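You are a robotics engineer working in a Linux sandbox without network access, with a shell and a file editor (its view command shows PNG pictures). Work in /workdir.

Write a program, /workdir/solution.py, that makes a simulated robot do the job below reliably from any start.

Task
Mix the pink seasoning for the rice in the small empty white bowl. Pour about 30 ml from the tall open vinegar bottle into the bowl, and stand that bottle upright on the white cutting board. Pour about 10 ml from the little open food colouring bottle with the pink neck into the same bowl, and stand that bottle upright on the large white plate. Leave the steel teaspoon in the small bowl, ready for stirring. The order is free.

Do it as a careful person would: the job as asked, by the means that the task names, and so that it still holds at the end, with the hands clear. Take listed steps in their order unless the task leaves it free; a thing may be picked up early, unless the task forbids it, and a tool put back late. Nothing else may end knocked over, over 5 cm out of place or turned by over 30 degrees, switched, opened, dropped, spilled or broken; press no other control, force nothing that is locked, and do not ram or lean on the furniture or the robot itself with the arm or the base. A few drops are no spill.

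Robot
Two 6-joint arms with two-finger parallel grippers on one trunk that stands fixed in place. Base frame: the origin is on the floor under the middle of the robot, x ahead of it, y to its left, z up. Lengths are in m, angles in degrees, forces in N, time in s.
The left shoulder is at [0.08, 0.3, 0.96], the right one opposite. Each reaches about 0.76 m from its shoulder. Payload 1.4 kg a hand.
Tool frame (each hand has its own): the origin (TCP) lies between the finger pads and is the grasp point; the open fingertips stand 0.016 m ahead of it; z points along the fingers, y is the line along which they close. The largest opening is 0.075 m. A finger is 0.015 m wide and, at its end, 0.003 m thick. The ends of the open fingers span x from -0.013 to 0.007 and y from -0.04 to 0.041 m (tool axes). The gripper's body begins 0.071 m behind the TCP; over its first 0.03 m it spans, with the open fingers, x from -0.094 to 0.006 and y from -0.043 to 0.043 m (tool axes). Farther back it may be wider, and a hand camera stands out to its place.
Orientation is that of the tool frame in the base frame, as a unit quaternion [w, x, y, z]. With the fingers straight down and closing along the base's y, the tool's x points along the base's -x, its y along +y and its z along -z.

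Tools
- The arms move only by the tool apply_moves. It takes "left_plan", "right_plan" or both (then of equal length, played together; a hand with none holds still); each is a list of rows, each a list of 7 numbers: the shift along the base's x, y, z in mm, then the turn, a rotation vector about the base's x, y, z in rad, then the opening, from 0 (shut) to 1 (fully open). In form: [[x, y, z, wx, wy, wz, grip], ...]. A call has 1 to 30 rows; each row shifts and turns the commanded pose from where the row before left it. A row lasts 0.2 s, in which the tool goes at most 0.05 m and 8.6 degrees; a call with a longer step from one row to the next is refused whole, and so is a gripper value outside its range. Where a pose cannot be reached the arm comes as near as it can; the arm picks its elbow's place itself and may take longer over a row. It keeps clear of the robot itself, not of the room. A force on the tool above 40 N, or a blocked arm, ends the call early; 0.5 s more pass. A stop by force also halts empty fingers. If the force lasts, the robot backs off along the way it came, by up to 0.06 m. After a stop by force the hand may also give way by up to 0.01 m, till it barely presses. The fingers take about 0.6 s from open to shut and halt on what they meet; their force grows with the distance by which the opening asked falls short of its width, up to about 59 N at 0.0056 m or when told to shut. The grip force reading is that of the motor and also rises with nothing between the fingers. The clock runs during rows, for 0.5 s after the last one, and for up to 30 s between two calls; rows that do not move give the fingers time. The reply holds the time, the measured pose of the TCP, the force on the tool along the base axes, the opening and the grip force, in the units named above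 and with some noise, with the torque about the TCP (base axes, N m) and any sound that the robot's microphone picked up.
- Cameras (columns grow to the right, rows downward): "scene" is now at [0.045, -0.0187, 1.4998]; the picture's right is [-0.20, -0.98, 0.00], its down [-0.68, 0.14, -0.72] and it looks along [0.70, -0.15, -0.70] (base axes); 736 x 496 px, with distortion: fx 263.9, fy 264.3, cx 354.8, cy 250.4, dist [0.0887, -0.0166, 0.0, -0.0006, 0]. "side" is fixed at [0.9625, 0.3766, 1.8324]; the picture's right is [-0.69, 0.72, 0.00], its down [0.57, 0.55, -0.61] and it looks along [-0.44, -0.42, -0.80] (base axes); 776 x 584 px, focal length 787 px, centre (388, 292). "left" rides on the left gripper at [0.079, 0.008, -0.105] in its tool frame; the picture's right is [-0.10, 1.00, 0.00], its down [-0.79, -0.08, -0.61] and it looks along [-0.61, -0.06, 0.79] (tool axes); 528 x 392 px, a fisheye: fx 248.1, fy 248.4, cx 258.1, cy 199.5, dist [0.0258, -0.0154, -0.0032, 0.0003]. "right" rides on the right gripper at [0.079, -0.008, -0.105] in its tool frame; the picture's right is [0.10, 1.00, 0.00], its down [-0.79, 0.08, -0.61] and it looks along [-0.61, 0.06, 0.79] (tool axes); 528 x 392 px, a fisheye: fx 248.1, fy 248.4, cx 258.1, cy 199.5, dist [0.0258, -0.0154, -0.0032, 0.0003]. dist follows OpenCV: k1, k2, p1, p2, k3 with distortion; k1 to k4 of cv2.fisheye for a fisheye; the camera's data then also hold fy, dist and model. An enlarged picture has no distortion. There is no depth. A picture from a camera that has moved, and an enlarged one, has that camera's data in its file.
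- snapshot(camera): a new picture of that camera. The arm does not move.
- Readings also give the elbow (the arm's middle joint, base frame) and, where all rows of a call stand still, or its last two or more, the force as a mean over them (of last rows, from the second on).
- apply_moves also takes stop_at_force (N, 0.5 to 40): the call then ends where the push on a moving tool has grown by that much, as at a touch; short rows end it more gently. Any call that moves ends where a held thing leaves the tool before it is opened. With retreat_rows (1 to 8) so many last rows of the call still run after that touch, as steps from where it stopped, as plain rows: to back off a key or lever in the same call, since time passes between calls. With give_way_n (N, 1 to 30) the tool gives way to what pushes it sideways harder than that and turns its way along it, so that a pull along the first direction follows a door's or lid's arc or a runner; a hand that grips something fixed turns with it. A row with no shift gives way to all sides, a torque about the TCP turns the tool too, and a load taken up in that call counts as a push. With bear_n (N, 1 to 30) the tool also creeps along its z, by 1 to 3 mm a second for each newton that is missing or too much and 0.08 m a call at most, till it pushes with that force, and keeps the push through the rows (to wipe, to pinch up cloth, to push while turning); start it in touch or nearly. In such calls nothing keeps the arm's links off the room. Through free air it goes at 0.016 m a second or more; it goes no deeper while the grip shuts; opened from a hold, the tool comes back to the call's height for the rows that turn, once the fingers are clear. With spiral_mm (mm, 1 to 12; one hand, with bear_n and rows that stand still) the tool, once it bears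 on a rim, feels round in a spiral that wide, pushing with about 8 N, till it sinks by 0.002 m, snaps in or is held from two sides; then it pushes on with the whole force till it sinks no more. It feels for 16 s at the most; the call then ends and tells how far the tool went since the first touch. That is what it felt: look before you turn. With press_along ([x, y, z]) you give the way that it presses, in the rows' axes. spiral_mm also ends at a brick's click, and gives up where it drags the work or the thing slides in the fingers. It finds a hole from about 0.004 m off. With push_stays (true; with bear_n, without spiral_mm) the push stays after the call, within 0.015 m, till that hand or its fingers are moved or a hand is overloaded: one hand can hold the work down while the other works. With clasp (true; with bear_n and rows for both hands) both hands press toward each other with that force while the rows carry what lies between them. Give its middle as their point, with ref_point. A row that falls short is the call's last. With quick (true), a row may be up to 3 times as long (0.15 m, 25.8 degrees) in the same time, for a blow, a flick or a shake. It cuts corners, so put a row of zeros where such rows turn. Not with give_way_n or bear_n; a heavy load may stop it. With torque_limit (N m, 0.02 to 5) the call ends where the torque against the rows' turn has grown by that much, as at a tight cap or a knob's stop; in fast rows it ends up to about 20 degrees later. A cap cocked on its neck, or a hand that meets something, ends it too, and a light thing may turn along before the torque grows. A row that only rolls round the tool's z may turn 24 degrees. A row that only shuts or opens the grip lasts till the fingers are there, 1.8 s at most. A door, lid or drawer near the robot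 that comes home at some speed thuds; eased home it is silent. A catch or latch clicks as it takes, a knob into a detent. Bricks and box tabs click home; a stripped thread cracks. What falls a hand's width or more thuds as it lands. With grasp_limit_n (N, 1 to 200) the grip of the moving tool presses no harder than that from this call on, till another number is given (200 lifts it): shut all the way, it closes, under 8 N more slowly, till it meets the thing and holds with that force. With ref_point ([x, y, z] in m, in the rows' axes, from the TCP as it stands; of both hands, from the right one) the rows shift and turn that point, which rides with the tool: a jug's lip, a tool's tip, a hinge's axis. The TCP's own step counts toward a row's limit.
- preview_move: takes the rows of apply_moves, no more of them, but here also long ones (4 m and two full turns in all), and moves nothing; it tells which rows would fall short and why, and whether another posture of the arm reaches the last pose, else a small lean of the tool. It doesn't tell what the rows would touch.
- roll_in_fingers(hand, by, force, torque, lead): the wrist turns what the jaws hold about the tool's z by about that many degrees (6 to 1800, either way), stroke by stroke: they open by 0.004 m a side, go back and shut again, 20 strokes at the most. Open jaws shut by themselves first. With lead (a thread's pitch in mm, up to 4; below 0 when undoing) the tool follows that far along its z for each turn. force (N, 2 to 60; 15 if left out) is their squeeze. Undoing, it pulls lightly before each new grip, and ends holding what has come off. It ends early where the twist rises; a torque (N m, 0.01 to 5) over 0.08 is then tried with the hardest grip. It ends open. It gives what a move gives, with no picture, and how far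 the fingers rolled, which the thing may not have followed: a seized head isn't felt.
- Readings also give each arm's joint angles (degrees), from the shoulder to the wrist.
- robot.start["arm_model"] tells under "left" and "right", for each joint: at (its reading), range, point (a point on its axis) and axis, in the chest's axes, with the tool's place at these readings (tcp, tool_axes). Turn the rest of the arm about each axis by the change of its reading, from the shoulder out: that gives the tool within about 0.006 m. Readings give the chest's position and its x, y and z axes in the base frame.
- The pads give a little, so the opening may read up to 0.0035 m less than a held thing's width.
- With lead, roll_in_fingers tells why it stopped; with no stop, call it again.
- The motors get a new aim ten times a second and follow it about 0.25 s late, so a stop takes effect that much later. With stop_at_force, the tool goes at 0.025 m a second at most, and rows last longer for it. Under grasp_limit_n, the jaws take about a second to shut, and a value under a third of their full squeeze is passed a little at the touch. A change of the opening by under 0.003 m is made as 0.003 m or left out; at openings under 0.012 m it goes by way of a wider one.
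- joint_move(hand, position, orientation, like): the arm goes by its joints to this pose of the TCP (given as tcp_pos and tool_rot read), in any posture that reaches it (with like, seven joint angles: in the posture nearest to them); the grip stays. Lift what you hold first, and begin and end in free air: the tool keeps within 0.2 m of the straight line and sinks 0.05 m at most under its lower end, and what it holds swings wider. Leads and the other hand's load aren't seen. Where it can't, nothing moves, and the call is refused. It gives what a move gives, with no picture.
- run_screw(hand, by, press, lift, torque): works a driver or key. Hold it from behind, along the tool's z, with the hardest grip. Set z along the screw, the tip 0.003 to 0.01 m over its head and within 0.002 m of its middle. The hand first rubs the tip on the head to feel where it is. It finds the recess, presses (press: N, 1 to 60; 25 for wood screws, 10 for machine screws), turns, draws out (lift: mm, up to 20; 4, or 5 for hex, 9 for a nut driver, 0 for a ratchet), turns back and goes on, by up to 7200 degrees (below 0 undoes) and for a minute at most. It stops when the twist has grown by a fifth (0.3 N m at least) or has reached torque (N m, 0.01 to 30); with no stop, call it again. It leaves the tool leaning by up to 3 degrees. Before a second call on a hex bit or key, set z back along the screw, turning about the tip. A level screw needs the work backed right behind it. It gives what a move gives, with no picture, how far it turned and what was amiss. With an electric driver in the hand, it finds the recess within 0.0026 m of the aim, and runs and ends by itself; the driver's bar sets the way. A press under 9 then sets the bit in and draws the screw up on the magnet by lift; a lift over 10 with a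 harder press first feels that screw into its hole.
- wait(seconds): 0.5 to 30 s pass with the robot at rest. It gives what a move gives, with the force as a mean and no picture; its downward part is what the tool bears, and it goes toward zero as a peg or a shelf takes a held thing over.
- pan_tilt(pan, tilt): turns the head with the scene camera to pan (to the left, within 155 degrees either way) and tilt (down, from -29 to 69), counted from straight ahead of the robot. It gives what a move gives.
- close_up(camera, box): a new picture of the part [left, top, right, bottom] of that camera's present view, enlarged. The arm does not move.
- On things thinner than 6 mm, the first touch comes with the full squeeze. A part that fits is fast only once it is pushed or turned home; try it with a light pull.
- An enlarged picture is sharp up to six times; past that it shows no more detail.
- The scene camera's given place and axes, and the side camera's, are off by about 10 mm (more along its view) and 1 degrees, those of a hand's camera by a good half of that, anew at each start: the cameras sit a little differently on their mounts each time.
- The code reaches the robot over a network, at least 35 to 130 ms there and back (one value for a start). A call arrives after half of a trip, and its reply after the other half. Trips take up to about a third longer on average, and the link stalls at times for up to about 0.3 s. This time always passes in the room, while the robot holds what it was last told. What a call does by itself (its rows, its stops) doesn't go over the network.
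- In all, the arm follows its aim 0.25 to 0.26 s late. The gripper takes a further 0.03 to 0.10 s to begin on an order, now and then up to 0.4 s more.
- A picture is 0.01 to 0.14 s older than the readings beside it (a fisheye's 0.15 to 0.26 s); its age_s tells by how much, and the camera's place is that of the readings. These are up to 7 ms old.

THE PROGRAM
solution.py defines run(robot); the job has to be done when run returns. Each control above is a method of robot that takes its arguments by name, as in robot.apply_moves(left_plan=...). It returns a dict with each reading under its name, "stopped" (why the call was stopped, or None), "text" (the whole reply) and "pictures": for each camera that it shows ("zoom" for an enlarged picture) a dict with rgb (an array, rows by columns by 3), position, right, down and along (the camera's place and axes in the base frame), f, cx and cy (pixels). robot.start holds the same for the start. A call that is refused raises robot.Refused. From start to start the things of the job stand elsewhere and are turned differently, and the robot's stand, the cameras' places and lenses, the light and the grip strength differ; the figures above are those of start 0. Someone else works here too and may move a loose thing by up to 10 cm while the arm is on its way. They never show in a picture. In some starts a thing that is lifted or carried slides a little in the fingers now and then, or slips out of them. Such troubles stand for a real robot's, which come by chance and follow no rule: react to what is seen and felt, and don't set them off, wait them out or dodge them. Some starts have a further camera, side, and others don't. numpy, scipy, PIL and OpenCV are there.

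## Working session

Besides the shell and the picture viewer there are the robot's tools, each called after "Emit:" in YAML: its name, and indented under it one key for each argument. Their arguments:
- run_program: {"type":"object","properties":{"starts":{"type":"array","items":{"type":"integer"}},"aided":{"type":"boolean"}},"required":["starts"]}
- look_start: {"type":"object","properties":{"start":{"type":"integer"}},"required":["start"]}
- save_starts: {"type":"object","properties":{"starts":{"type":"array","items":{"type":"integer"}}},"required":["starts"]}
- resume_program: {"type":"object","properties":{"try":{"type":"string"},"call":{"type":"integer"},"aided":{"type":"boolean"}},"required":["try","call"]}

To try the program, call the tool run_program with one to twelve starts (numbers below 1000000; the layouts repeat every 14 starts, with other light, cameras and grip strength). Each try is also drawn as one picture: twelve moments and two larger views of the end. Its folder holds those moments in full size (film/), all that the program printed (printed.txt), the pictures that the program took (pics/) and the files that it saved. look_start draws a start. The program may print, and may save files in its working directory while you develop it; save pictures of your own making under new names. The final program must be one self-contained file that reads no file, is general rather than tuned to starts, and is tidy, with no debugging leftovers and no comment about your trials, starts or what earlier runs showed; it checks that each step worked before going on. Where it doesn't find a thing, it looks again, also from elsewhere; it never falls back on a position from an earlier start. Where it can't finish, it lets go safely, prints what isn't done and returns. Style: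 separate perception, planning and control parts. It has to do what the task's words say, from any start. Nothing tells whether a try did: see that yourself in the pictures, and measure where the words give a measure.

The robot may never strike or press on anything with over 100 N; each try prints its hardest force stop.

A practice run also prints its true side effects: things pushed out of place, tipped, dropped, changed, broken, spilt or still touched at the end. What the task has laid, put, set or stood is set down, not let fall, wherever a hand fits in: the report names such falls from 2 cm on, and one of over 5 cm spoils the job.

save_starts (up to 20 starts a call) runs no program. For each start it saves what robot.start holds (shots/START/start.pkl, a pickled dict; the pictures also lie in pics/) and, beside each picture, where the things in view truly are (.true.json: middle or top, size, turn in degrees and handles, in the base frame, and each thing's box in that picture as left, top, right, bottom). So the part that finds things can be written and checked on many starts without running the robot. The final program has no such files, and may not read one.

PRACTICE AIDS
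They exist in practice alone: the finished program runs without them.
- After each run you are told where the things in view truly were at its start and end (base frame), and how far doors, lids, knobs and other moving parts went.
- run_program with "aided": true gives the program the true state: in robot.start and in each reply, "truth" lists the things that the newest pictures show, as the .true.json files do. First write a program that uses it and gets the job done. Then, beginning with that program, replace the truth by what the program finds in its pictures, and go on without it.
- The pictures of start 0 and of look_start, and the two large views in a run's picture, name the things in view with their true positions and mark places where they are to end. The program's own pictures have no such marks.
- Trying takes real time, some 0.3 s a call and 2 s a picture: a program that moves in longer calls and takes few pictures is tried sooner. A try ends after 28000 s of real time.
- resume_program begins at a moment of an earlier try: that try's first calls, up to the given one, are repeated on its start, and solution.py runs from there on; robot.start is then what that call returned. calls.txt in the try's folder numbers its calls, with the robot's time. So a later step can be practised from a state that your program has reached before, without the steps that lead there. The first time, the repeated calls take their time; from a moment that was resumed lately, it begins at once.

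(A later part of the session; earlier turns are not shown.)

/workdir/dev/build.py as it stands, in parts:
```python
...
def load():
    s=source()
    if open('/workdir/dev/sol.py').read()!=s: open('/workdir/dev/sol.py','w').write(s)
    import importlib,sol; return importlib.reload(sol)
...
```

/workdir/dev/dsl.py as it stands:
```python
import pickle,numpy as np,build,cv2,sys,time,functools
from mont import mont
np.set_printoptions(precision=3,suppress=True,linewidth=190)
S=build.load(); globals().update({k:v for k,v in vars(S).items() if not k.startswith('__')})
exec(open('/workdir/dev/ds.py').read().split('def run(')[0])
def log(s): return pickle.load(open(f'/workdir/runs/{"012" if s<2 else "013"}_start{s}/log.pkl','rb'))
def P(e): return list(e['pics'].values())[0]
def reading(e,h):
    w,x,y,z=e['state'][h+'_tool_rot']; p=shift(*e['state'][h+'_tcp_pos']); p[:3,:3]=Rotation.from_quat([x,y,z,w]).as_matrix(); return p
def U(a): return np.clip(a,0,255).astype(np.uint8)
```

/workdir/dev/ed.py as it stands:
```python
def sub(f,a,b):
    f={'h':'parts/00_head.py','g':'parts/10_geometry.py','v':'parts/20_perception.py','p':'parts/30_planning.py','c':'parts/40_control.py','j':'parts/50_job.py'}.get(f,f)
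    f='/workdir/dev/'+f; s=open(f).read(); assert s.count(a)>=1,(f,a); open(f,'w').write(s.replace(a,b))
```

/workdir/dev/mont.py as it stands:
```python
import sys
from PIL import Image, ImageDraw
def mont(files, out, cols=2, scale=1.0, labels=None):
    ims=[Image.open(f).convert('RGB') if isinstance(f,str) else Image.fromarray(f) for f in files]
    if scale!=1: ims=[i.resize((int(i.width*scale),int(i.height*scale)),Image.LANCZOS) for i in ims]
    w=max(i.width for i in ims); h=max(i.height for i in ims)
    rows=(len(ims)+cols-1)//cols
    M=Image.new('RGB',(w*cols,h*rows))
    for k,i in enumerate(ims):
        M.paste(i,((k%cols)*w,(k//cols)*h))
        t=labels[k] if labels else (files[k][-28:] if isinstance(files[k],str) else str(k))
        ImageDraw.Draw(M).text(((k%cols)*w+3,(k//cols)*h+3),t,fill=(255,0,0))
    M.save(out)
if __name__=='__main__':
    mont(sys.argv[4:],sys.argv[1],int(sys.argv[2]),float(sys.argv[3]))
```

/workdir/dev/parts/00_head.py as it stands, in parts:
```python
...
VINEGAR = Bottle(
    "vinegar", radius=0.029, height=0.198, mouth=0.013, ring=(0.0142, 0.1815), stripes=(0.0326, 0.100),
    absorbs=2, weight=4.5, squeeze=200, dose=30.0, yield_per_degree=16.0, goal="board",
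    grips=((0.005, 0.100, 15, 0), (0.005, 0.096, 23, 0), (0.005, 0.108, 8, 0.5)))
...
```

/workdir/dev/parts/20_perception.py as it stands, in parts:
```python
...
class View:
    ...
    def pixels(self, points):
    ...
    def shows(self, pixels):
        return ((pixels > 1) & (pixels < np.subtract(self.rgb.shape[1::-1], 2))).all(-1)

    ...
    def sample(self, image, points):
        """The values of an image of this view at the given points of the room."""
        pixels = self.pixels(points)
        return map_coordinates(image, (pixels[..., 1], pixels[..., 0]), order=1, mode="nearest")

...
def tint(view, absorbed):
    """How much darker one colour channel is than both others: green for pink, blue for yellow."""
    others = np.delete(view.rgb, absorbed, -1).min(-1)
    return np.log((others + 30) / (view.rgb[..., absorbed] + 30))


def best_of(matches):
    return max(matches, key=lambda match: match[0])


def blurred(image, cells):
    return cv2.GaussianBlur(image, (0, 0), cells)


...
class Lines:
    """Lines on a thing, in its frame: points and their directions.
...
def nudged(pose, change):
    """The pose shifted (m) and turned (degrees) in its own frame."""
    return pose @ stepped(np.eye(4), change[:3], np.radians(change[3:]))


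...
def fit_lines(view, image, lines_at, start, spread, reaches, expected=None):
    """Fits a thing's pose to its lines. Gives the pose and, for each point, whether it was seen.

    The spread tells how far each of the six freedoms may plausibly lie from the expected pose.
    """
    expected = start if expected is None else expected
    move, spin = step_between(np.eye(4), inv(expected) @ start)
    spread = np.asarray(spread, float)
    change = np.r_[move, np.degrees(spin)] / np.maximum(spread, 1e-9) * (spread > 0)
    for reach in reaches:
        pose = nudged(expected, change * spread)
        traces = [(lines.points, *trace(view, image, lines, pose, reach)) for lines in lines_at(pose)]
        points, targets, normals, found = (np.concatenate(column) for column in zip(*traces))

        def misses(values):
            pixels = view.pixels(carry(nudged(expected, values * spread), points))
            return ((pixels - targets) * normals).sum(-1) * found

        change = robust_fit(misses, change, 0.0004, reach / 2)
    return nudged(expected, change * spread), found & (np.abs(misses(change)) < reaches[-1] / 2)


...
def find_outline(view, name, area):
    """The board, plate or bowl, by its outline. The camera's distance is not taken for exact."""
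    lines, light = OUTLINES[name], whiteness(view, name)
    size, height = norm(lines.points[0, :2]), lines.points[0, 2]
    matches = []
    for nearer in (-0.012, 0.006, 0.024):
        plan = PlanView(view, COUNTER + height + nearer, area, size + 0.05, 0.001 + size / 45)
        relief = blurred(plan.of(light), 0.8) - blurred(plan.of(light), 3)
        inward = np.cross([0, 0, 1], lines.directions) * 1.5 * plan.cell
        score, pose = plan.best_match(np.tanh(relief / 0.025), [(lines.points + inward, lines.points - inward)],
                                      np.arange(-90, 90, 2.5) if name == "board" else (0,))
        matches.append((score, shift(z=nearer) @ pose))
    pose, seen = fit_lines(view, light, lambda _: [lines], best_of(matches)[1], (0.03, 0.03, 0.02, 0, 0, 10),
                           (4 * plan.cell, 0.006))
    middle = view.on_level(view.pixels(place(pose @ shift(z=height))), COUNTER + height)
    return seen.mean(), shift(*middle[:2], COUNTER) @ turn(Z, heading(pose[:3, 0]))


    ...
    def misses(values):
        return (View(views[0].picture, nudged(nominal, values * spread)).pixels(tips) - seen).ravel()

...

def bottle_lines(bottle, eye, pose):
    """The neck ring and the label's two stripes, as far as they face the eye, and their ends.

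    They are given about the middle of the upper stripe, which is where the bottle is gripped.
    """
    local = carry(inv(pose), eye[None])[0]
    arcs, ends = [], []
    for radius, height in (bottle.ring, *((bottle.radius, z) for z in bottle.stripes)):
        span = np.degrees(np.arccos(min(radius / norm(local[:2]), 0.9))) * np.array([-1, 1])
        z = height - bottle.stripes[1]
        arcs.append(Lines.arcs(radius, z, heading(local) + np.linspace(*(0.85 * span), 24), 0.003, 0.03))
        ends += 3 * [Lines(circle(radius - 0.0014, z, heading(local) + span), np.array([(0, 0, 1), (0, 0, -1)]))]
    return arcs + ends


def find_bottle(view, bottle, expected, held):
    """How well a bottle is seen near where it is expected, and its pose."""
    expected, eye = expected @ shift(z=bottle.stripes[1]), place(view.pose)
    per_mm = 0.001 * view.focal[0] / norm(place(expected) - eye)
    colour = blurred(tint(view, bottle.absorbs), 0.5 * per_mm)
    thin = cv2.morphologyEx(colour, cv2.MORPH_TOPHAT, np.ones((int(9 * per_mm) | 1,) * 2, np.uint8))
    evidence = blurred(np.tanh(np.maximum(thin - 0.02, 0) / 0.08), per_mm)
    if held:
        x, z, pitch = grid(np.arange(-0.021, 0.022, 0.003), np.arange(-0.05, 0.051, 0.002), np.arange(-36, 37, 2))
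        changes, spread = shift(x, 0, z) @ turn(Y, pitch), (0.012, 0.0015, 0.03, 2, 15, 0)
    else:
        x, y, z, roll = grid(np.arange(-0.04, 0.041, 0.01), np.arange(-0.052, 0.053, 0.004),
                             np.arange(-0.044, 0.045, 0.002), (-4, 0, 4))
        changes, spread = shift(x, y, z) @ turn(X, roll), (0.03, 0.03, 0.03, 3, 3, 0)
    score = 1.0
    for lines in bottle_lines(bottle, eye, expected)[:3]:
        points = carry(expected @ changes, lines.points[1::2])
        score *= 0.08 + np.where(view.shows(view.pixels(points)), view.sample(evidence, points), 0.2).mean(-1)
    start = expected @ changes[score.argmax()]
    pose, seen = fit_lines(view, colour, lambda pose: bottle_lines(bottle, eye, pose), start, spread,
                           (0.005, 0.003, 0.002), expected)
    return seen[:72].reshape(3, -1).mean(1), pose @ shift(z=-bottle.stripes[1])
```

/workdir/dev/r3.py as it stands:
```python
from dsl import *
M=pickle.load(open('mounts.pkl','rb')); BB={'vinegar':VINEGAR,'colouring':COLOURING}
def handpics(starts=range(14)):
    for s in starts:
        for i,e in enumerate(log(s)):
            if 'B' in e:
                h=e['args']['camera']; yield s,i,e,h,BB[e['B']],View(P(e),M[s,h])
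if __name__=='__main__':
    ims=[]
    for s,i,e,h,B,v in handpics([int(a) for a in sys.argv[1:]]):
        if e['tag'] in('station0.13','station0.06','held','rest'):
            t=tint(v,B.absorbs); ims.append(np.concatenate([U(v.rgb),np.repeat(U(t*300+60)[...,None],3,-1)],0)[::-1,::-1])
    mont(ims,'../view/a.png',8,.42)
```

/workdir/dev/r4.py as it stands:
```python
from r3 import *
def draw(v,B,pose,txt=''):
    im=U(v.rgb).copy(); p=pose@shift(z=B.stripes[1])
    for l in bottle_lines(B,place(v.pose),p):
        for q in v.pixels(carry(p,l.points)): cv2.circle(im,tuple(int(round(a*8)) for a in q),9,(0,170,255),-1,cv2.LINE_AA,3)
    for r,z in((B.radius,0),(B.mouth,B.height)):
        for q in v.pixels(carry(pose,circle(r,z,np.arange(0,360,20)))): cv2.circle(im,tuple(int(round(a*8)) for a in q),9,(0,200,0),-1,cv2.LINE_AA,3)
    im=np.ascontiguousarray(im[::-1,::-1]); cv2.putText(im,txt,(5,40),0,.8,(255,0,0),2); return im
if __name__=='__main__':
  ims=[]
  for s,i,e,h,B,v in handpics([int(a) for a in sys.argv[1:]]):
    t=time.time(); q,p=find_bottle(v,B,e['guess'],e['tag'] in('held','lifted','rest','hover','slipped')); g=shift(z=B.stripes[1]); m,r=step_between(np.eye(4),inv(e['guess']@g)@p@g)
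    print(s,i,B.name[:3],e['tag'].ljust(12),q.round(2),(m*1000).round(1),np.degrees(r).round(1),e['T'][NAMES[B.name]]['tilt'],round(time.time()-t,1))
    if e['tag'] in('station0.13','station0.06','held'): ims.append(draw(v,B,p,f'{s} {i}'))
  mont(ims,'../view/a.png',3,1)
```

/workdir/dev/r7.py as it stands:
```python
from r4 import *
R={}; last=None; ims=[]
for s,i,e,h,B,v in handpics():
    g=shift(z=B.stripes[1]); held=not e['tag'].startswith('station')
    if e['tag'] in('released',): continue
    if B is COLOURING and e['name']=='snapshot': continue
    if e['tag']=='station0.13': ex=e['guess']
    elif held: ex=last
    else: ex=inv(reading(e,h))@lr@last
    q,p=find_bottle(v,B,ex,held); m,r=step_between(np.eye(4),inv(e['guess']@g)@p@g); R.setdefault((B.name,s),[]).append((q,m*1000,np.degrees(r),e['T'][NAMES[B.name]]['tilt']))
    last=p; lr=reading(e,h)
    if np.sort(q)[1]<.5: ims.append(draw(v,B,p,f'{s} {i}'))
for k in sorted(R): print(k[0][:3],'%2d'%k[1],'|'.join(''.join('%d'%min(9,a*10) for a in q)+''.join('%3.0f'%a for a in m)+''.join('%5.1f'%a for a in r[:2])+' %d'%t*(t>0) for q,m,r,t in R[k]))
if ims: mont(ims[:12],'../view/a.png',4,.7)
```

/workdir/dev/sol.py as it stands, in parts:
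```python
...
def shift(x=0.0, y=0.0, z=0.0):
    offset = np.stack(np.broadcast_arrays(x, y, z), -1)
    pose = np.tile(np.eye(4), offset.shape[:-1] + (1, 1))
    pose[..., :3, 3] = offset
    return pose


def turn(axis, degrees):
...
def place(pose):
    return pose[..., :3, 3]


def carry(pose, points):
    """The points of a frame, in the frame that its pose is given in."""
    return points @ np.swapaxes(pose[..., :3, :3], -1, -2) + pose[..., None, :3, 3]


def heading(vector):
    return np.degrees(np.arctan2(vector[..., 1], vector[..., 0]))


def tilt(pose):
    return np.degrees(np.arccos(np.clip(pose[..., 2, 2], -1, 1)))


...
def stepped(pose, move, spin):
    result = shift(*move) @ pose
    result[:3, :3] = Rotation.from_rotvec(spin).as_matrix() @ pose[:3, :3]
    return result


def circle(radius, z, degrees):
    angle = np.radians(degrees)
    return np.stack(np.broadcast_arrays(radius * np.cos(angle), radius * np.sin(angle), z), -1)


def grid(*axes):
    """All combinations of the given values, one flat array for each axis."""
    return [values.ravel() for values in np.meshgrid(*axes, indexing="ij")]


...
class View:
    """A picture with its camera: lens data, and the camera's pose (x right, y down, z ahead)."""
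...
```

View /workdir/view/a.png

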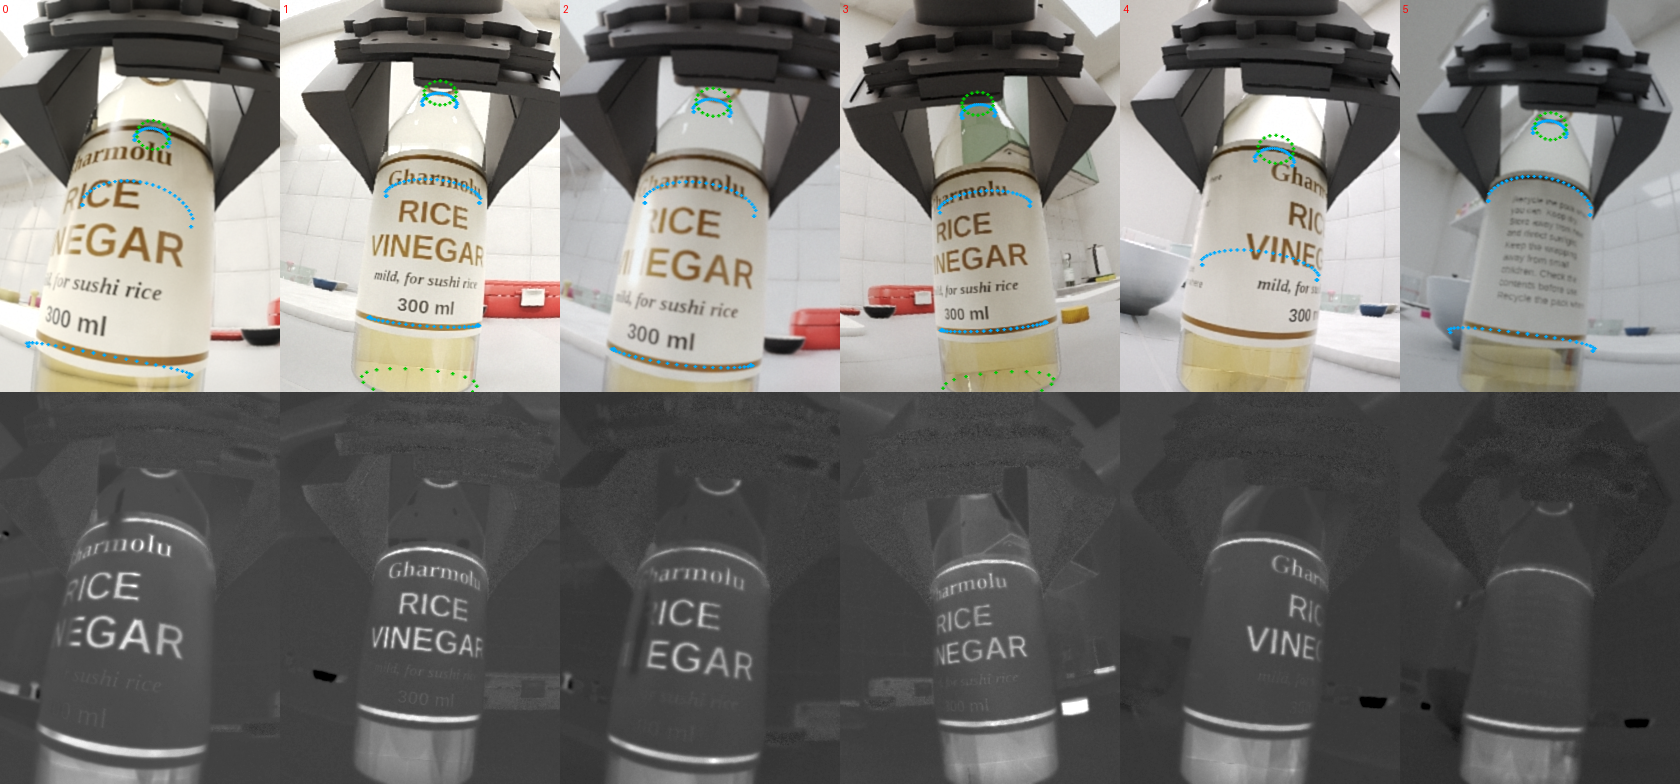

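```bash
cd /workdir/dev; python3 - <<'E'
from ed import sub
s=open('parts/20_perception.py').read()
i=s.index('def bottle_lines')
s=s[:i]+'''def bottle_lines(bottle, eye, pose):
    """The label's two stripes and the neck ring, as far as they face the eye, and their ends.

    They are given about the middle of the upper stripe, which is near where the bottle is gripped.
    """
    local = carry(inv(pose), eye[None])[0]
    sight = place(pose @ shift(z=bottle.ring[1] - bottle.stripes[1])) - eye
    behind_palm = sight[0] < 0 and eye[2] + sight[2] * (0.006 - eye[0]) / sight[0] < -0.06
    arcs, ends = [], []
    for radius, height in [(bottle.radius, z) for z in bottle.stripes] + [bottle.ring] * int(not behind_palm):
        span = np.degrees(np.arccos(min(radius / norm(local[:2]), 0.9))) * np.array([-1, 1])
        z = height - bottle.stripes[1]
        arcs.append(Lines.arcs(radius, z, heading(local) + np.linspace(*(0.85 * span), 24), 0.003, 0.03))
        ends.append(Lines(circle(radius - 0.0014, z, heading(local) + span), np.array([(0, 0, 1), (0, 0, -1)])))
    return arcs, ends


def find_bottle(view, bottle, expected, held):
    """How well a bottle's two clearest lines are seen near where it is expected, and its pose."""
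    expected, eye = expected @ shift(z=bottle.stripes[1]), place(view.pose)
    per_mm = 0.001 * view.focal[0] / norm(place(expected) - eye)
    colour = blurred(tint(view, bottle.absorbs), 0.5 * per_mm)
    thin = cv2.morphologyEx(colour, cv2.MORPH_TOPHAT, np.ones((int(9 * per_mm) | 1,) * 2, np.uint8))
    evidence = blurred(np.tanh(np.maximum(thin - 0.02, 0) / 0.08), per_mm)
    if held:
        x, z, pitch = grid(np.arange(-0.021, 0.022, 0.003), np.arange(-0.05, 0.051, 0.002), np.arange(-36, 37, 2))
        changes, spread = shift(x, 0, z) @ turn(Y, pitch), (0.012, 0.003, 0.03, 3, 15, 0)
    else:
        x, y, z, roll = grid(np.arange(-0.04, 0.041, 0.008), np.arange(-0.052, 0.053, 0.004),
                             np.arange(-0.044, 0.045, 0.002), (-4, 0, 4))
        changes, spread = shift(x, y, z) @ turn(X, roll), (0.03, 0.03, 0.03, 3, 3, 0)
    score = np.exp(-(norm(place(changes), axis=-1) / 0.1) ** 2 - (tilt(changes) / 80) ** 2)
    for lines in bottle_lines(bottle, eye, expected)[0]:
        points = carry(expected @ changes, lines.points[1::2])
        score *= 0.1 + np.where(view.shows(view.pixels(points)), view.sample(evidence, points), 0.2).mean(-1)

    def lines_at(pose):
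        arcs, ends = bottle_lines(bottle, eye, pose)
        return arcs + 3 * ends

    pose, seen = fit_lines(view, colour, lines_at, expected @ changes[score.argmax()], spread,
                           (0.005, 0.003, 0.002), expected)
    return sorted(part.mean() for part in seen if len(part) > 2)[-2], pose @ shift(z=-bottle.stripes[1])
'''
open('parts/20_perception.py','w').write(s)
sub('v','''    return nudged(expected, change * spread), found & (np.abs(misses(change)) < reaches[-1] / 2)''','''    seen = found & (np.abs(misses(change)) < reaches[-1] / 2)
    return nudged(expected, change * spread), np.split(seen, np.cumsum([len(part[0]) for part in traces])[:-1])''')
sub('v','return seen.mean(), shift','return np.mean(seen), shift')
sub('v',"Gives the pose and, for each point, whether it was seen.","Gives the pose and, line by line, which points were seen.")
sub('r4.py','for l in bottle_lines(B,place(v.pose),p):','for l in bottle_lines(B,place(v.pose),p)[0]:')
sub('r7.py',"np.sort(q)[1]<.5","q<.6"); sub('r7.py',"''.join('%d'%min(9,a*10) for a in q)","'%d'%min(9,q*10)")
E
python3 r7.py | grep vin
```

```text
vin  0 9 -4  8 18  0.3 -2.7|9 -6  4 16 -0.1 -2.4|4  4  4 12 -0.8 -0.7|4  2  6  6 -0.4  6.0|4 15  4 -4 -1.7 19.7 1|5 34 10  1  0.3  8.8 61|3 56 10 -7  0.4  8.5 2
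vin  1 8  5  4 -5  1.8  0.8|8  5 -0 -6  0.4  1.5|9  5 -1 -5  0.6  1.6|9  4 -0 -3  0.4  1.6|9  4 -0 -3  0.4  1.6|9  4 -1 -2 -0.0  1.4 60|9  4 -0 -3  0.3  1.4
vin  2 9  3  4  2  0.9  0.1|9  3  0  1  0.9 -0.1|9  2 -2  1  1.6 -0.9|6 18  0 -4 -0.8  3.1 1|5 20 -1 -5 -1.9  4.4 1|5 22 -1 -5 -1.9  4.0 61|5 20 -1 -5 -2.0  4.3 2
vin  3 9  2 -3  8 -2.9 -0.5|9  2 -1  7 -2.8 -0.6|8  1  1  6 -1.2 -2.1|7  0 -2  4  1.2 -1.8 1|7  1 -1  4  2.4 -1.5 2|9  2 -1  4  0.5 -2.1 58|8 -0 -1  3  0.1 -3.1 3
vin  4 9  8 13-16  4.3  2.2|9 11  5-13  4.0  2.0|9 10  1-12  4.1  2.6|8 10  1-12  4.5  3.0|8 10  1-12  4.2  3.0 1|9 17  4-13  7.0-14.2 49|9 15  2-12  7.1-14.3 17
vin  5 9  3 -1 -5  1.5  1.7|9  4 -1 -4  1.5  1.7|9  4 -1 -3  1.9  1.1|9  2  1 -5  1.5  0.6|9  2  0 -5  0.2  0.6 1|8  2 -2 -5  1.6 -8.2 55|8  3 -1 -6  1.0 -8.6 8
vin  6 9  1  6 12  2.8 -2.3|8 -2  3  9  2.6 -1.3|8 -3  3  7  2.0 -2.4|2 13  4  2  3.6  4.8 2|2 14  6  2  5.8  3.9 3|3 31  9-11  4.8 22.7 61|5 49  7-10  2.1 13.7 2
vin  7 9  1  0 16  1.3 -2.4|9 -2  3 13  1.2 -1.8|8 -4  5 12  2.5 -2.7|7 -5  2  8 -3.4 -3.8|7 -5  2  8 -3.9 -3.7 1|8 -6  1  8 -1.1 -3.8 58|9 -5  1  8 -2.2 -3.4
vin  8 9  4  9  0  1.1  0.8|9  5  7  1  1.1  0.8|6  5  2  1 -1.0  0.8|5  4  1  1 -4.3 -0.7 1|5  4  2  1 -4.7 -2.6 1|9  3  2  2 -1.2 -2.5 59|7  4 -0  0 -0.9  0.4
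vin  9 9 -2  9  7  3.1 -0.7|9 -4  5  5  3.1 -0.7|8 -4  3  4  1.7 -2.0|8 -6 -1  4  1.3 -0.8 2|8 -7 -1  4  2.9 -1.6 2|9 -8 -4  6  2.3 -2.5 63|8 -6 -1  4  2.3 -1.2 3
vin 10 9  0 -5 12 -5.6 -1.2|9 -1 -2 10 -5.4 -1.4|6 14  4  7 -5.7  1.4|5 11  5  2 -2.5  6.4 4|5 11  5  2 -2.8  6.3 6|5 11  5  4 -1.7  6.3 57|5  9  6  2 -2.0  4.7 6
vin 11 9 -6  2 27  4.8 -3.3|9 -8 -2 24  4.3 -3.7|8-10 -4 20  3.7 -5.3|6-10 -1 19  0.6 -5.7 3|0-11 -1-22 -1.5  0.7 4|0-12  0-24 -2.2  0.4 63|1-19 -3-29 -5.5  8.0 7
vin 12 9  4  0  0 -0.8  0.2|9  3 -0  1 -0.6  0.4|8  3  1  1 -0.6 -0.8|9  3 -0  1 -0.0 -0.3 1|9  3 -0  1  0.1 -0.4 1|9  2 -3  3 -0.1 -1.0 60|9  4 -0  1 -0.0 -0.4 1
vin 13 9  3-15 23 -1.5 -3.2|9  1-11 19 -1.3 -3.2|8 -1 -9 16 -1.7 -3.7|7 -4 -1 12 -0.2 -4.0 1|6 -4  1 12  0.9 -3.8 1|8 -5  0 12  1.8 -5.9 60|7 -3  0 12  0.9 -4.3 1
```

```bash
cd /workdir/dev; cat > r9.py <<'E'
from r4 import *
ims=[]
for s,i,e,h,B,v in handpics([0,2,6,8,10,11]):
    if B is VINEGAR and e['tag']=='lifted' and i<36:
        q,p=find_bottle(v,B,e['guess'],True)
        per_mm = 0.001 * v.focal[0] / norm(place(e['guess']@shift(z=.1)) - place(v.pose)); colour = blurred(tint(v, 2), 0.5 * per_mm)
        thin = cv2.morphologyEx(colour, cv2.MORPH_TOPHAT, np.ones((int(9 * per_mm) | 1,) * 2, np.uint8))
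        ev = blurred(np.tanh(np.maximum(thin - 0.02, 0) / 0.08), per_mm); print(s,q,per_mm,len(bottle_lines(B,place(v.pose),e['guess']@shift(z=.1))[0]))
        t=np.repeat(U(ev*255)[::-1,::-1,None],3,-1); ims.append(np.concatenate([draw(v,B,p,f'{s} {i}')[:,120:400],t[:,120:400]],0))
mont(ims,'../view/a.png',6,1)
E
python3 r9.py
```

```text
0 0.4166666666666667 2.2660202769058295 3
2 0.9583333333333334 1.8933097441852742 2
6 0.9166666666666666 2.1950755879405115 2
8 0.8333333333333334 1.8683638841731316 2
10 0.875 1.9277574797016277 2
11 0.08333333333333333 1.9929423701407827 2
```

View /workdir/view/a.png

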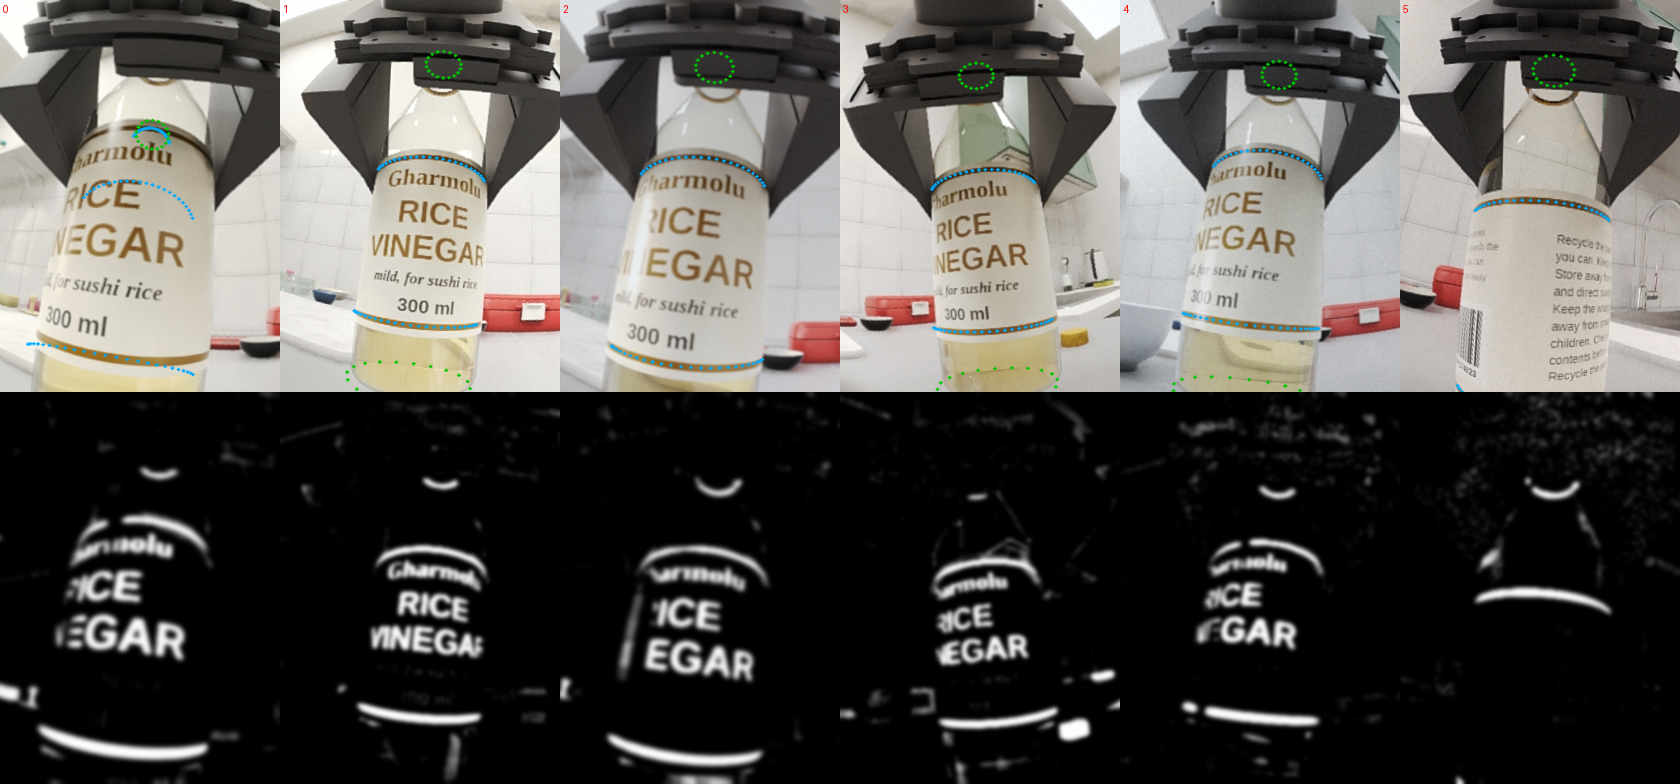

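```bash
cd /workdir/dev; python3 - <<'E'
from ed import sub
s=open('parts/20_perception.py').read()
i=s.index('def bottle_lines')
s=s[:i]+'''def bottle_lines(bottle, eye, pose):
    """Arcs of the label's two stripes and the neck ring, and the stripes' ends at the outline.

    They are given about the middle of the upper stripe, which is near where the bottle is gripped.
    Where the palm may hide the near side of the ring, its far side is taken.
    """
    local = carry(inv(pose), eye[None])[0]
    low, ring = np.subtract((bottle.stripes[0], bottle.ring[1]), bottle.stripes[1])
    span = np.degrees(np.arccos(min(bottle.radius / norm(local[:2]), 0.9))) * np.array([-1, 1])
    facing = heading(local) + np.linspace(*(0.85 * span), 24)
    sight = place(pose @ shift(z=ring)) - eye
    behind_palm = sight[0] < 0 and eye[2] - sight[2] * eye[0] / sight[0] < -0.045
    arcs = [Lines.arcs(radius, z, degrees, 0.003, 0.03) for radius, z, degrees in (
        (bottle.radius, low, facing), (bottle.radius, 0, facing), (bottle.ring[0], ring, facing + 180 * behind_palm))]
    ends = [Lines(circle(bottle.radius - 0.0014, z, heading(local) + span), np.array([(0, 0, 1), (0, 0, -1)]))
            for z in (low, 0)]
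    return arcs + 4 * ends


def find_bottle(view, bottle, expected, held):
    """How well a bottle's two clearest arcs are seen near where it is expected, and its pose."""
    expected, eye = expected @ shift(z=bottle.stripes[1]), place(view.pose)
    per_mm = 0.001 * view.focal[0] / norm(place(expected) - eye)
    colour = blurred(tint(view, bottle.absorbs), 0.5 * per_mm)
    thin = cv2.morphologyEx(colour, cv2.MORPH_TOPHAT, np.ones((int(9 * per_mm) | 1,) * 2, np.uint8))
    evidence = blurred(np.tanh(np.maximum(thin - 0.02, 0) / 0.08), 0.8 * per_mm)
    if held:
        x, z, pitch = grid(np.arange(-0.021, 0.022, 0.003), np.arange(-0.05, 0.051, 0.002), np.arange(-36, 37, 2))
        changes, spread = shift(x, 0, z) @ turn(Y, pitch), (0.012, 0.003, 0.03, 2, 15, 0)
    else:
        x, y, z, roll = grid(np.arange(-0.04, 0.041, 0.008), np.arange(-0.052, 0.053, 0.004),
                             np.arange(-0.044, 0.045, 0.002), (-4, 0, 4))
        changes, spread = shift(x, y, z) @ turn(X, roll), (0.03, 0.03, 0.03, 3, 3, 0)
    score = np.exp(-(norm(place(changes), axis=-1) / 0.1) ** 2 - (tilt(changes) / 80) ** 2)
    for lines, floor in zip(bottle_lines(bottle, eye, expected), (0.1, 0.1, 0.4)):
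        on, over, under = (carry(expected @ changes, lines.points[1::3] + (0, 0, up)) for up in (0, 0.004, -0.004))
        line = view.sample(evidence, on) - np.maximum(view.sample(evidence, over), view.sample(evidence, under))
        score *= floor + np.where(view.shows(view.pixels(on)), np.maximum(line, 0), 0.15).mean(-1)
    pose, seen = fit_lines(view, colour, lambda pose: bottle_lines(bottle, eye, pose),
                           expected @ changes[score.argmax()], spread, (0.005, 0.003, 0.002), expected)
    return np.median(np.mean(seen[:3], 1)), pose @ shift(z=-bottle.stripes[1])
'''
open('parts/20_perception.py','w').write(s)
sub('r4.py','for l in bottle_lines(B,place(v.pose),p)[0]:','for l in bottle_lines(B,place(v.pose),p)[:3]:')
E
time python3 r7.py
```

```text
col  0 8 -2  6 -8 -0.9  1.6|6 -1  3 19 -1.7  4.2
col  1 8 -2 -1 -5  0.5  0.2|8  2 -3 -5 -0.8  2.7
col  2 9  4  4  1  2.7  1.4|9  5  1  2  1.8  1.5
col  3 9  5  2 11 -1.9  1.0|9  4  2 10 -1.3  1.4
col  4 9  1  9 -5  2.2  2.2|9  5  7 -4  1.5  3.5
col  5 8  2 -4  7 -1.8  0.0|8  3 -3  8 -1.8 -0.1
col  6 8  4  2  9  2.7  0.1|6  4 -0  7  2.2 -0.1
col  7 9  2  4 20  1.7 -1.4|9  1  3 18  1.6 -0.5
col  8 8  2  5 -3  1.6  0.2|9  5  1 -2  1.3  1.2
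col  9 8 -3 -2 -1 -2.3  0.9|9  1  0 -1 -2.3  2.6
col 10 9  1  7 11 -2.9  1.6|9  2  4 10 -4.1  3.5
col 11 7 -4  2-17 -0.5  3.3|7  3  4-14 -1.0  4.8
col 12 9 -1 -2 -5 -1.3  2.4|9  2  2 -4 -1.2  3.6
col 13 7  2 -8 20 -1.3 -1.7|7  2 -4 16 -1.5 -1.8
vin  0 4 15  8 17 -0.5 -1.6|9 -6  4 16 -0.3 -2.3|9 -8  2 14 -0.4 -2.6|7 -1  3 10  2.1 -7.9|7 -1  2 10  2.0 -7.9 1|7 -4  1 12  1.8 -7.7 61|5 -5  2  8  1.3 -8.4 2
vin  1 8  5  4 -5  2.2  1.2|8  5 -0 -6  0.4  1.5|9  4 -1 -5  0.6  1.1|9  4 -0 -3  0.3  1.2|9  4 -0 -3  0.4  1.1|9  4 -1 -2  0.1  1.1 60|9  4 -0 -3  0.2  1.2
vin  2 9  3  4  2  0.9  0.1|9  3  0  1  0.9 -0.1|9  2 -2  1  1.0 -0.3|9  2  1 -1 -0.0  0.0 1|9  2  1 -1 -0.0  0.1 1|9  3 -0 -2 -0.4  0.1 61|9  2  1 -1  0.1 -0.0 2
vin  3 9  2 -3  8 -3.0 -0.6|9  2 -1  7 -2.8 -0.6|8  1  1  6 -3.4 -1.0|8  0 -1  4 -2.5 -1.0 1|7 -1 -2  4 -2.6 -2.4 2|9  2 -0  4 -3.0 -1.8 58|8 -0 -0  3 -0.4 -4.0 3
vin  4 9  8 13-16  4.4  2.1|9 10  5-13  4.0  2.1|9 10  1-12  4.2  2.6|8 10  1-12  4.5  2.9|8 10  1-12  4.2  3.0 1|5 26  4-15  4.9 -3.9 49|9 15  2-12  7.2-14.5 17
vin  5 9  3 -1 -5  1.5  1.7|9  4 -1 -4  1.5  1.7|9  4 -1 -3  1.6  1.4|9  3  1 -5  1.5  2.0|9  3  0 -5  0.4  2.0 1|9  2 -1 -5  0.1 -7.5 55|8  4 -0 -6  0.2 -7.4 8
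vin  6 5 18  5 10  2.2 -0.8|8 -2  3  9  2.6 -1.3|9 -3  3  7  3.0 -1.6|6  7  1  5  1.1 -8.0 2|6  7  1  5  1.4 -7.9 3|6  7  1  5  1.2 -8.5 61|6  7  1  5  1.2 -8.0 2
vin  7 4 19 -0 15  0.7 -1.5|9 -2  3 13  1.3 -1.9|9 -3  5 11  1.8 -2.0|8 -5  1  8  1.1 -1.6|9 -5  1  8  0.9 -1.7 1|9 -5  1  8  0.4 -1.6 58|9 -5  1  8  0.8 -1.7
vin  8 9  4  9  0  1.1  0.8|9  5  7  1  1.1  0.8|5  5  2  1 -1.4  1.0|6  4 -2 -0 -0.6  1.6 1|9  4 -1 -0  0.9  1.6 1|8  4  2  1  2.7  0.4 59|8  4  0  0  1.4  0.8
vin  9 9 -2 10  7  3.0 -0.7|9 -4  5  5  3.1 -0.7|8 -4  3  4  1.8 -1.9|8 -6 -1  3  0.3 -0.6 2|8 -6 -1  4  2.7 -1.4 2|9 -8 -4  6  2.3 -2.5 63|8 -6 -1  4  2.3 -1.3 3
vin 10 9  0 -5 12 -5.6 -1.3|9 -1 -2 10 -5.4 -1.4|9 -2  0  8 -5.2 -1.6|5 -4  2  8 -4.5 -3.7 4|8 -4  0  6 -0.2 -0.2 6|9 -4 -0  7 -0.5 -0.3 57|9 -6  0  6 -0.2 -1.6 6
vin 11 9 -6  2 27  4.8 -3.4|9 -8 -2 24  4.4 -3.7|6-10 -5 22  9.6 -8.2|5-10 -0 19  2.8 -5.6 3|0-11 -2 45 -0.3  0.9 4|0-12 -1 17 -1.9 24.3 63|8-12 -1-22 -5.4  0.6 7
vin 12 9  4  0  0 -0.8  0.2|9  3 -0  1 -0.6  0.4|8  3  1  1 -0.5 -0.2|9  4 -0  1  0.1  0.1 1|9  4 -0  1  0.1  0.1 1|9  2 -3  3 -0.2 -0.3 60|9  4 -0  1  0.1  0.1 1
vin 13 9  3-15 23 -1.5 -3.2|9  1-11 19 -1.4 -3.1|6 -1 -8 16 -0.0 -3.8|4 -4 -6 14  7.4-10.9 1|5 -5 -6 14  5.0-10.6 1|9 -5  0 12  1.7 -4.6 60|7 -3  0 12  1.0 -4.5 1
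real	0m45.980s
user	0m44.135s
sys	0m1.974s
```

```bash
cd /workdir/dev; python3 - <<'E'
from ed import sub
s=open('parts/20_perception.py').read()
i=s.index('''    pose, seen = fit_lines(view, colour, lambda pose: bottle_lines''')
s=s[:i]+'''    fits = []
    for _ in range(8):
        start = changes[score.argmax()]
        score[norm(carry(changes, ends) - carry(start, ends), axis=-1).max(-1) < 0.008] = 0
        pose, seen = fit_lines(view, colour, lambda pose: bottle_lines(bottle, eye, pose), expected @ start, spread,
                               (0.004, 0.003, 0.002, 0.0015), expected)
        arcs = np.mean(seen[:3], 1)
        fits.append((arcs.sum() + np.median(arcs) + 0.5 * np.mean(seen[3:]), np.median(arcs), pose))
    _, seen, pose = best_of(fits)
    return seen, pose @ shift(z=-bottle.stripes[1])
'''
s=s.replace("    fits = []\n","    fits, ends = [], place(shift(z=np.array([-0.4, 0.4]) * bottle.height))\n")
open('parts/20_perception.py','w').write(s)
sub('r7.py','elif held: ex=last','''elif e['tag']=='held':
        f=last@g; f[1,3]=0; ex=stepped(f,np.zeros(3),np.cross(f[:3,2],f[:3,2]*[1,0,1]))@inv(g)
    elif held: ex=last''')
E
time python3 r7.py
```

```text
col  0 8 -2  6 -8 -1.0  1.5|8  2  5 -6 -1.0  3.0
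col  1 8 -2 -1 -5  0.5  0.1|8  2 -3 -5 -0.8  2.5
col  2 9  4  4  1  2.3  1.2|9  5  3  2  2.8  1.3
col  3 9  5  2 11 -1.5  1.1|9  4  2 10 -1.3  1.2
col  4 8  1  8 -5  1.2  2.2|9  5  7 -4  0.9  3.1
col  5 8  2 -4  7 -1.7  0.1|9  3 -2  8 -1.8  0.0
col  6 8  4  2  8  2.8  0.6|7  4 -0  7  2.3  0.1
col  7 9  2  4 20  1.7 -0.9|9  1  3 18  1.9 -0.3
col  8 8  2  5 -3  1.6  0.2|9  5  1 -2  1.3  1.1
col  9 8 -2 -2 -1 -2.2  1.0|9  2  0 -1 -2.2  2.9
col 10 9  2  7 11 -2.8  1.5|9  2  4 10 -4.1  3.6
col 11 7 -4  2-17 -0.4  3.1|7  3  4-14 -1.0  4.9
col 12 9 -1 -2 -5 -0.2  2.1|9  2  2 -4 -0.7  3.7
col 13 7  2 -8 20 -1.3 -1.6|7  2 -4 16 -1.5 -2.2
vin  0 9 -4  7 18 -0.5 -2.4|9 -6  4 16 -0.2 -2.3|8 -8  3 14  0.7 -2.4|8-10  1 11  0.9 -1.7|8-10  1 11  0.9 -1.7 1|9-12 -2 12  0.1 -1.8 61|8-13  0  9 -0.1 -2.5 2
vin  1 9  6  2 -5  1.1  0.6|8  4 -0 -6  0.4  1.5|9  4 -1 -5  0.6  1.1|9  4 -0 -3 -0.2  1.0|9  4 -0 -3  0.4  1.1|9  4 -1 -2  0.1  1.1 60|9  4  0 -3 -0.1  0.9
vin  2 9  3  4  2  0.9  0.1|9  3  0  1  0.9 -0.1|9  2 -2  1  1.1 -0.3|9  2  1 -1  0.0  0.0 1|9  2  1 -1  0.0  0.1 1|9  3 -0 -2 -0.4  0.1 61|9  2  0 -1 -0.1 -0.0 2
vin  3 9  2 -3  8 -3.0 -0.6|9  1 -1  7 -2.8 -0.6|8  1  1  6 -2.9 -1.0|6  0 -2  5  1.5 -2.4 1|7  0 -1  4 -0.5 -1.4 2|9  2 -0  4 -2.2 -1.7 58|8 -0 -1  3 -0.0 -3.3 3
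vin  4 9  9 11-16  2.7  1.7|9  9  5-13  4.0  2.5|9 10  2-12  4.4  2.6|8 10  1-12  4.5  3.0|8 10  1-12  4.2  3.0 1|8 17  4-13  7.1-14.3 49|9 15  2-12  7.2-14.5 17
vin  5 9  3 -1 -5  1.5  1.6|9  4 -1 -4  1.5  1.7|9  4 -1 -3  1.6  1.4|9  3  1 -5  1.4  2.0|9  3  0 -5  0.4  2.0 1|9  2 -1 -5  0.0 -7.5 55|8  4  0 -6  0.2 -7.4 8
vin  6 9  2  3 12  1.2 -2.6|8 -2  3  9  2.6 -1.3|9 -2  2  7  2.6 -1.7|9 -3  0  6  0.8 -1.1 2|9 -3 -0  6  0.6 -1.1 3|9 -2 -1  6  0.0 -1.7 61|8 -3 -0  6  0.5 -1.2 2
vin  7 9 -0  0 16  1.1 -2.1|9 -2  3 13  1.3 -1.8|9 -3  5 11  1.8 -2.0|9 -5  1  8  0.8 -1.6|9 -5  1  8  0.9 -1.6 1|9 -5  1  8  0.5 -1.6 58|9 -5  1  8  0.8 -1.7
vin  8 9  4  9  0  1.0  0.8|9  5  7  1  1.1  0.8|9  5  3  1 -0.4  1.1|4  4 -2 -0 -0.7  1.5 1|8  4  0 -0  1.3  1.5 1|8  4  2  1  1.9  0.7 59|8  4  0  0  1.5  0.8
vin  9 9 -2 10  7  3.0 -0.7|9 -4  5  5  3.1 -0.7|8 -4  3  4  1.8 -1.8|8 -6 -1  4  1.3 -0.8 2|8 -7 -1  4  2.7 -1.7 2|9 -8 -4  6  1.9 -2.4 63|8 -6 -1  4  2.3 -1.3 3
vin 10 9  0 -5 12 -5.6 -1.3|9 -1 -2 10 -5.4 -1.4|9 -2  0  8 -5.2 -1.6|9 -4  0  6 -0.3 -0.2 4|9 -4  0  6 -0.3 -0.2 6|9 -4 -0  7 -0.4 -0.3 57|9 -6  0  6 -0.2 -1.6 6
vin 11 9 -6  2 27  4.8 -3.4|9 -8 -2 24  4.4 -3.7|8-10 -4 20  3.7 -5.1|6-10 -1 19 -0.1 -5.4 3|9-12 -1-22 -1.9  0.1 4|9-13  0-23 -2.2 -0.0 63|8-11 -1-22 -5.4  0.4 7
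vin 12 9  4  0  0 -0.8  0.2|9  3 -0  1 -0.6  0.4|8  3  1  1 -0.5 -0.2|9  4 -0  1  0.1  0.1 1|9  4 -0  1  0.1  0.1 1|9  2 -3  3 -0.2 -0.3 60|9  4 -0  1  0.1  0.1 1
vin 13 9  3-15 23 -1.5 -3.2|9  1-11 19 -1.4 -3.2|8 -1-10 16 -1.2 -3.5|7 -3 -1 12 -0.5 -3.6 1|7 -3 -1 12 -0.3 -3.4 1|9 -5  0 12  0.2 -4.1 60|7 -3 -1 12 -1.2 -3.9 1
real	1m8.185s
user	1m6.175s
sys	0m2.105s
```

```bash
cd /workdir/dev; cat > s1.py <<'E'
from dsl import *
def pools():
    for run in('009_start3','010_start3','011_start3'):
        L=pickle.load(open(f'../runs/{run}/log.pkl','rb'))
        for i,e in enumerate(L):
            if e.get('pics') and e['name']=='close_up' and e['args'].get('camera')=='scene':
                b=e['args']['box']
                if b[2]-b[0]<130: yield run,i,e
if __name__=='__main__':
    A=list(pools()); print(len(A),[(r[:3],i) for r,i,e in A][::6]); ims=[];lab=[]
    for r,i,e in A[::max(1,len(A)//24)]:
        v=View(P(e)); c=v.pixels(np.r_[e['T']['small rice bowl']['centre'][:2],.94]).astype(int); w=int(v.focal[0]*.075/.7)
        ims.append(cv2.resize(np.pad(U(v.rgb),((300,300),(300,300),(0,0)))[c[1]+300-w:c[1]+300+w,c[0]+300-w:c[0]+300+w],(240,240))); lab.append(f'{r[:3]} {i}')
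    mont(ims,'../view/a.png',7,1,lab)
E
python3 s1.py
```

```text
133 [('009', 31), ('009', 46), ('009', 61), ('009', 76), ('009', 91), ('009', 204), ('010', 32), ('010', 48), ('010', 64), ('010', 80), ('010', 96), ('010', 112), ('010', 128), ('011', 7), ('011', 20), ('011', 33), ('011', 46), ('011', 59), ('011', 72), ('011', 85), ('011', 97), ('011', 110), ('011', 142)]
```

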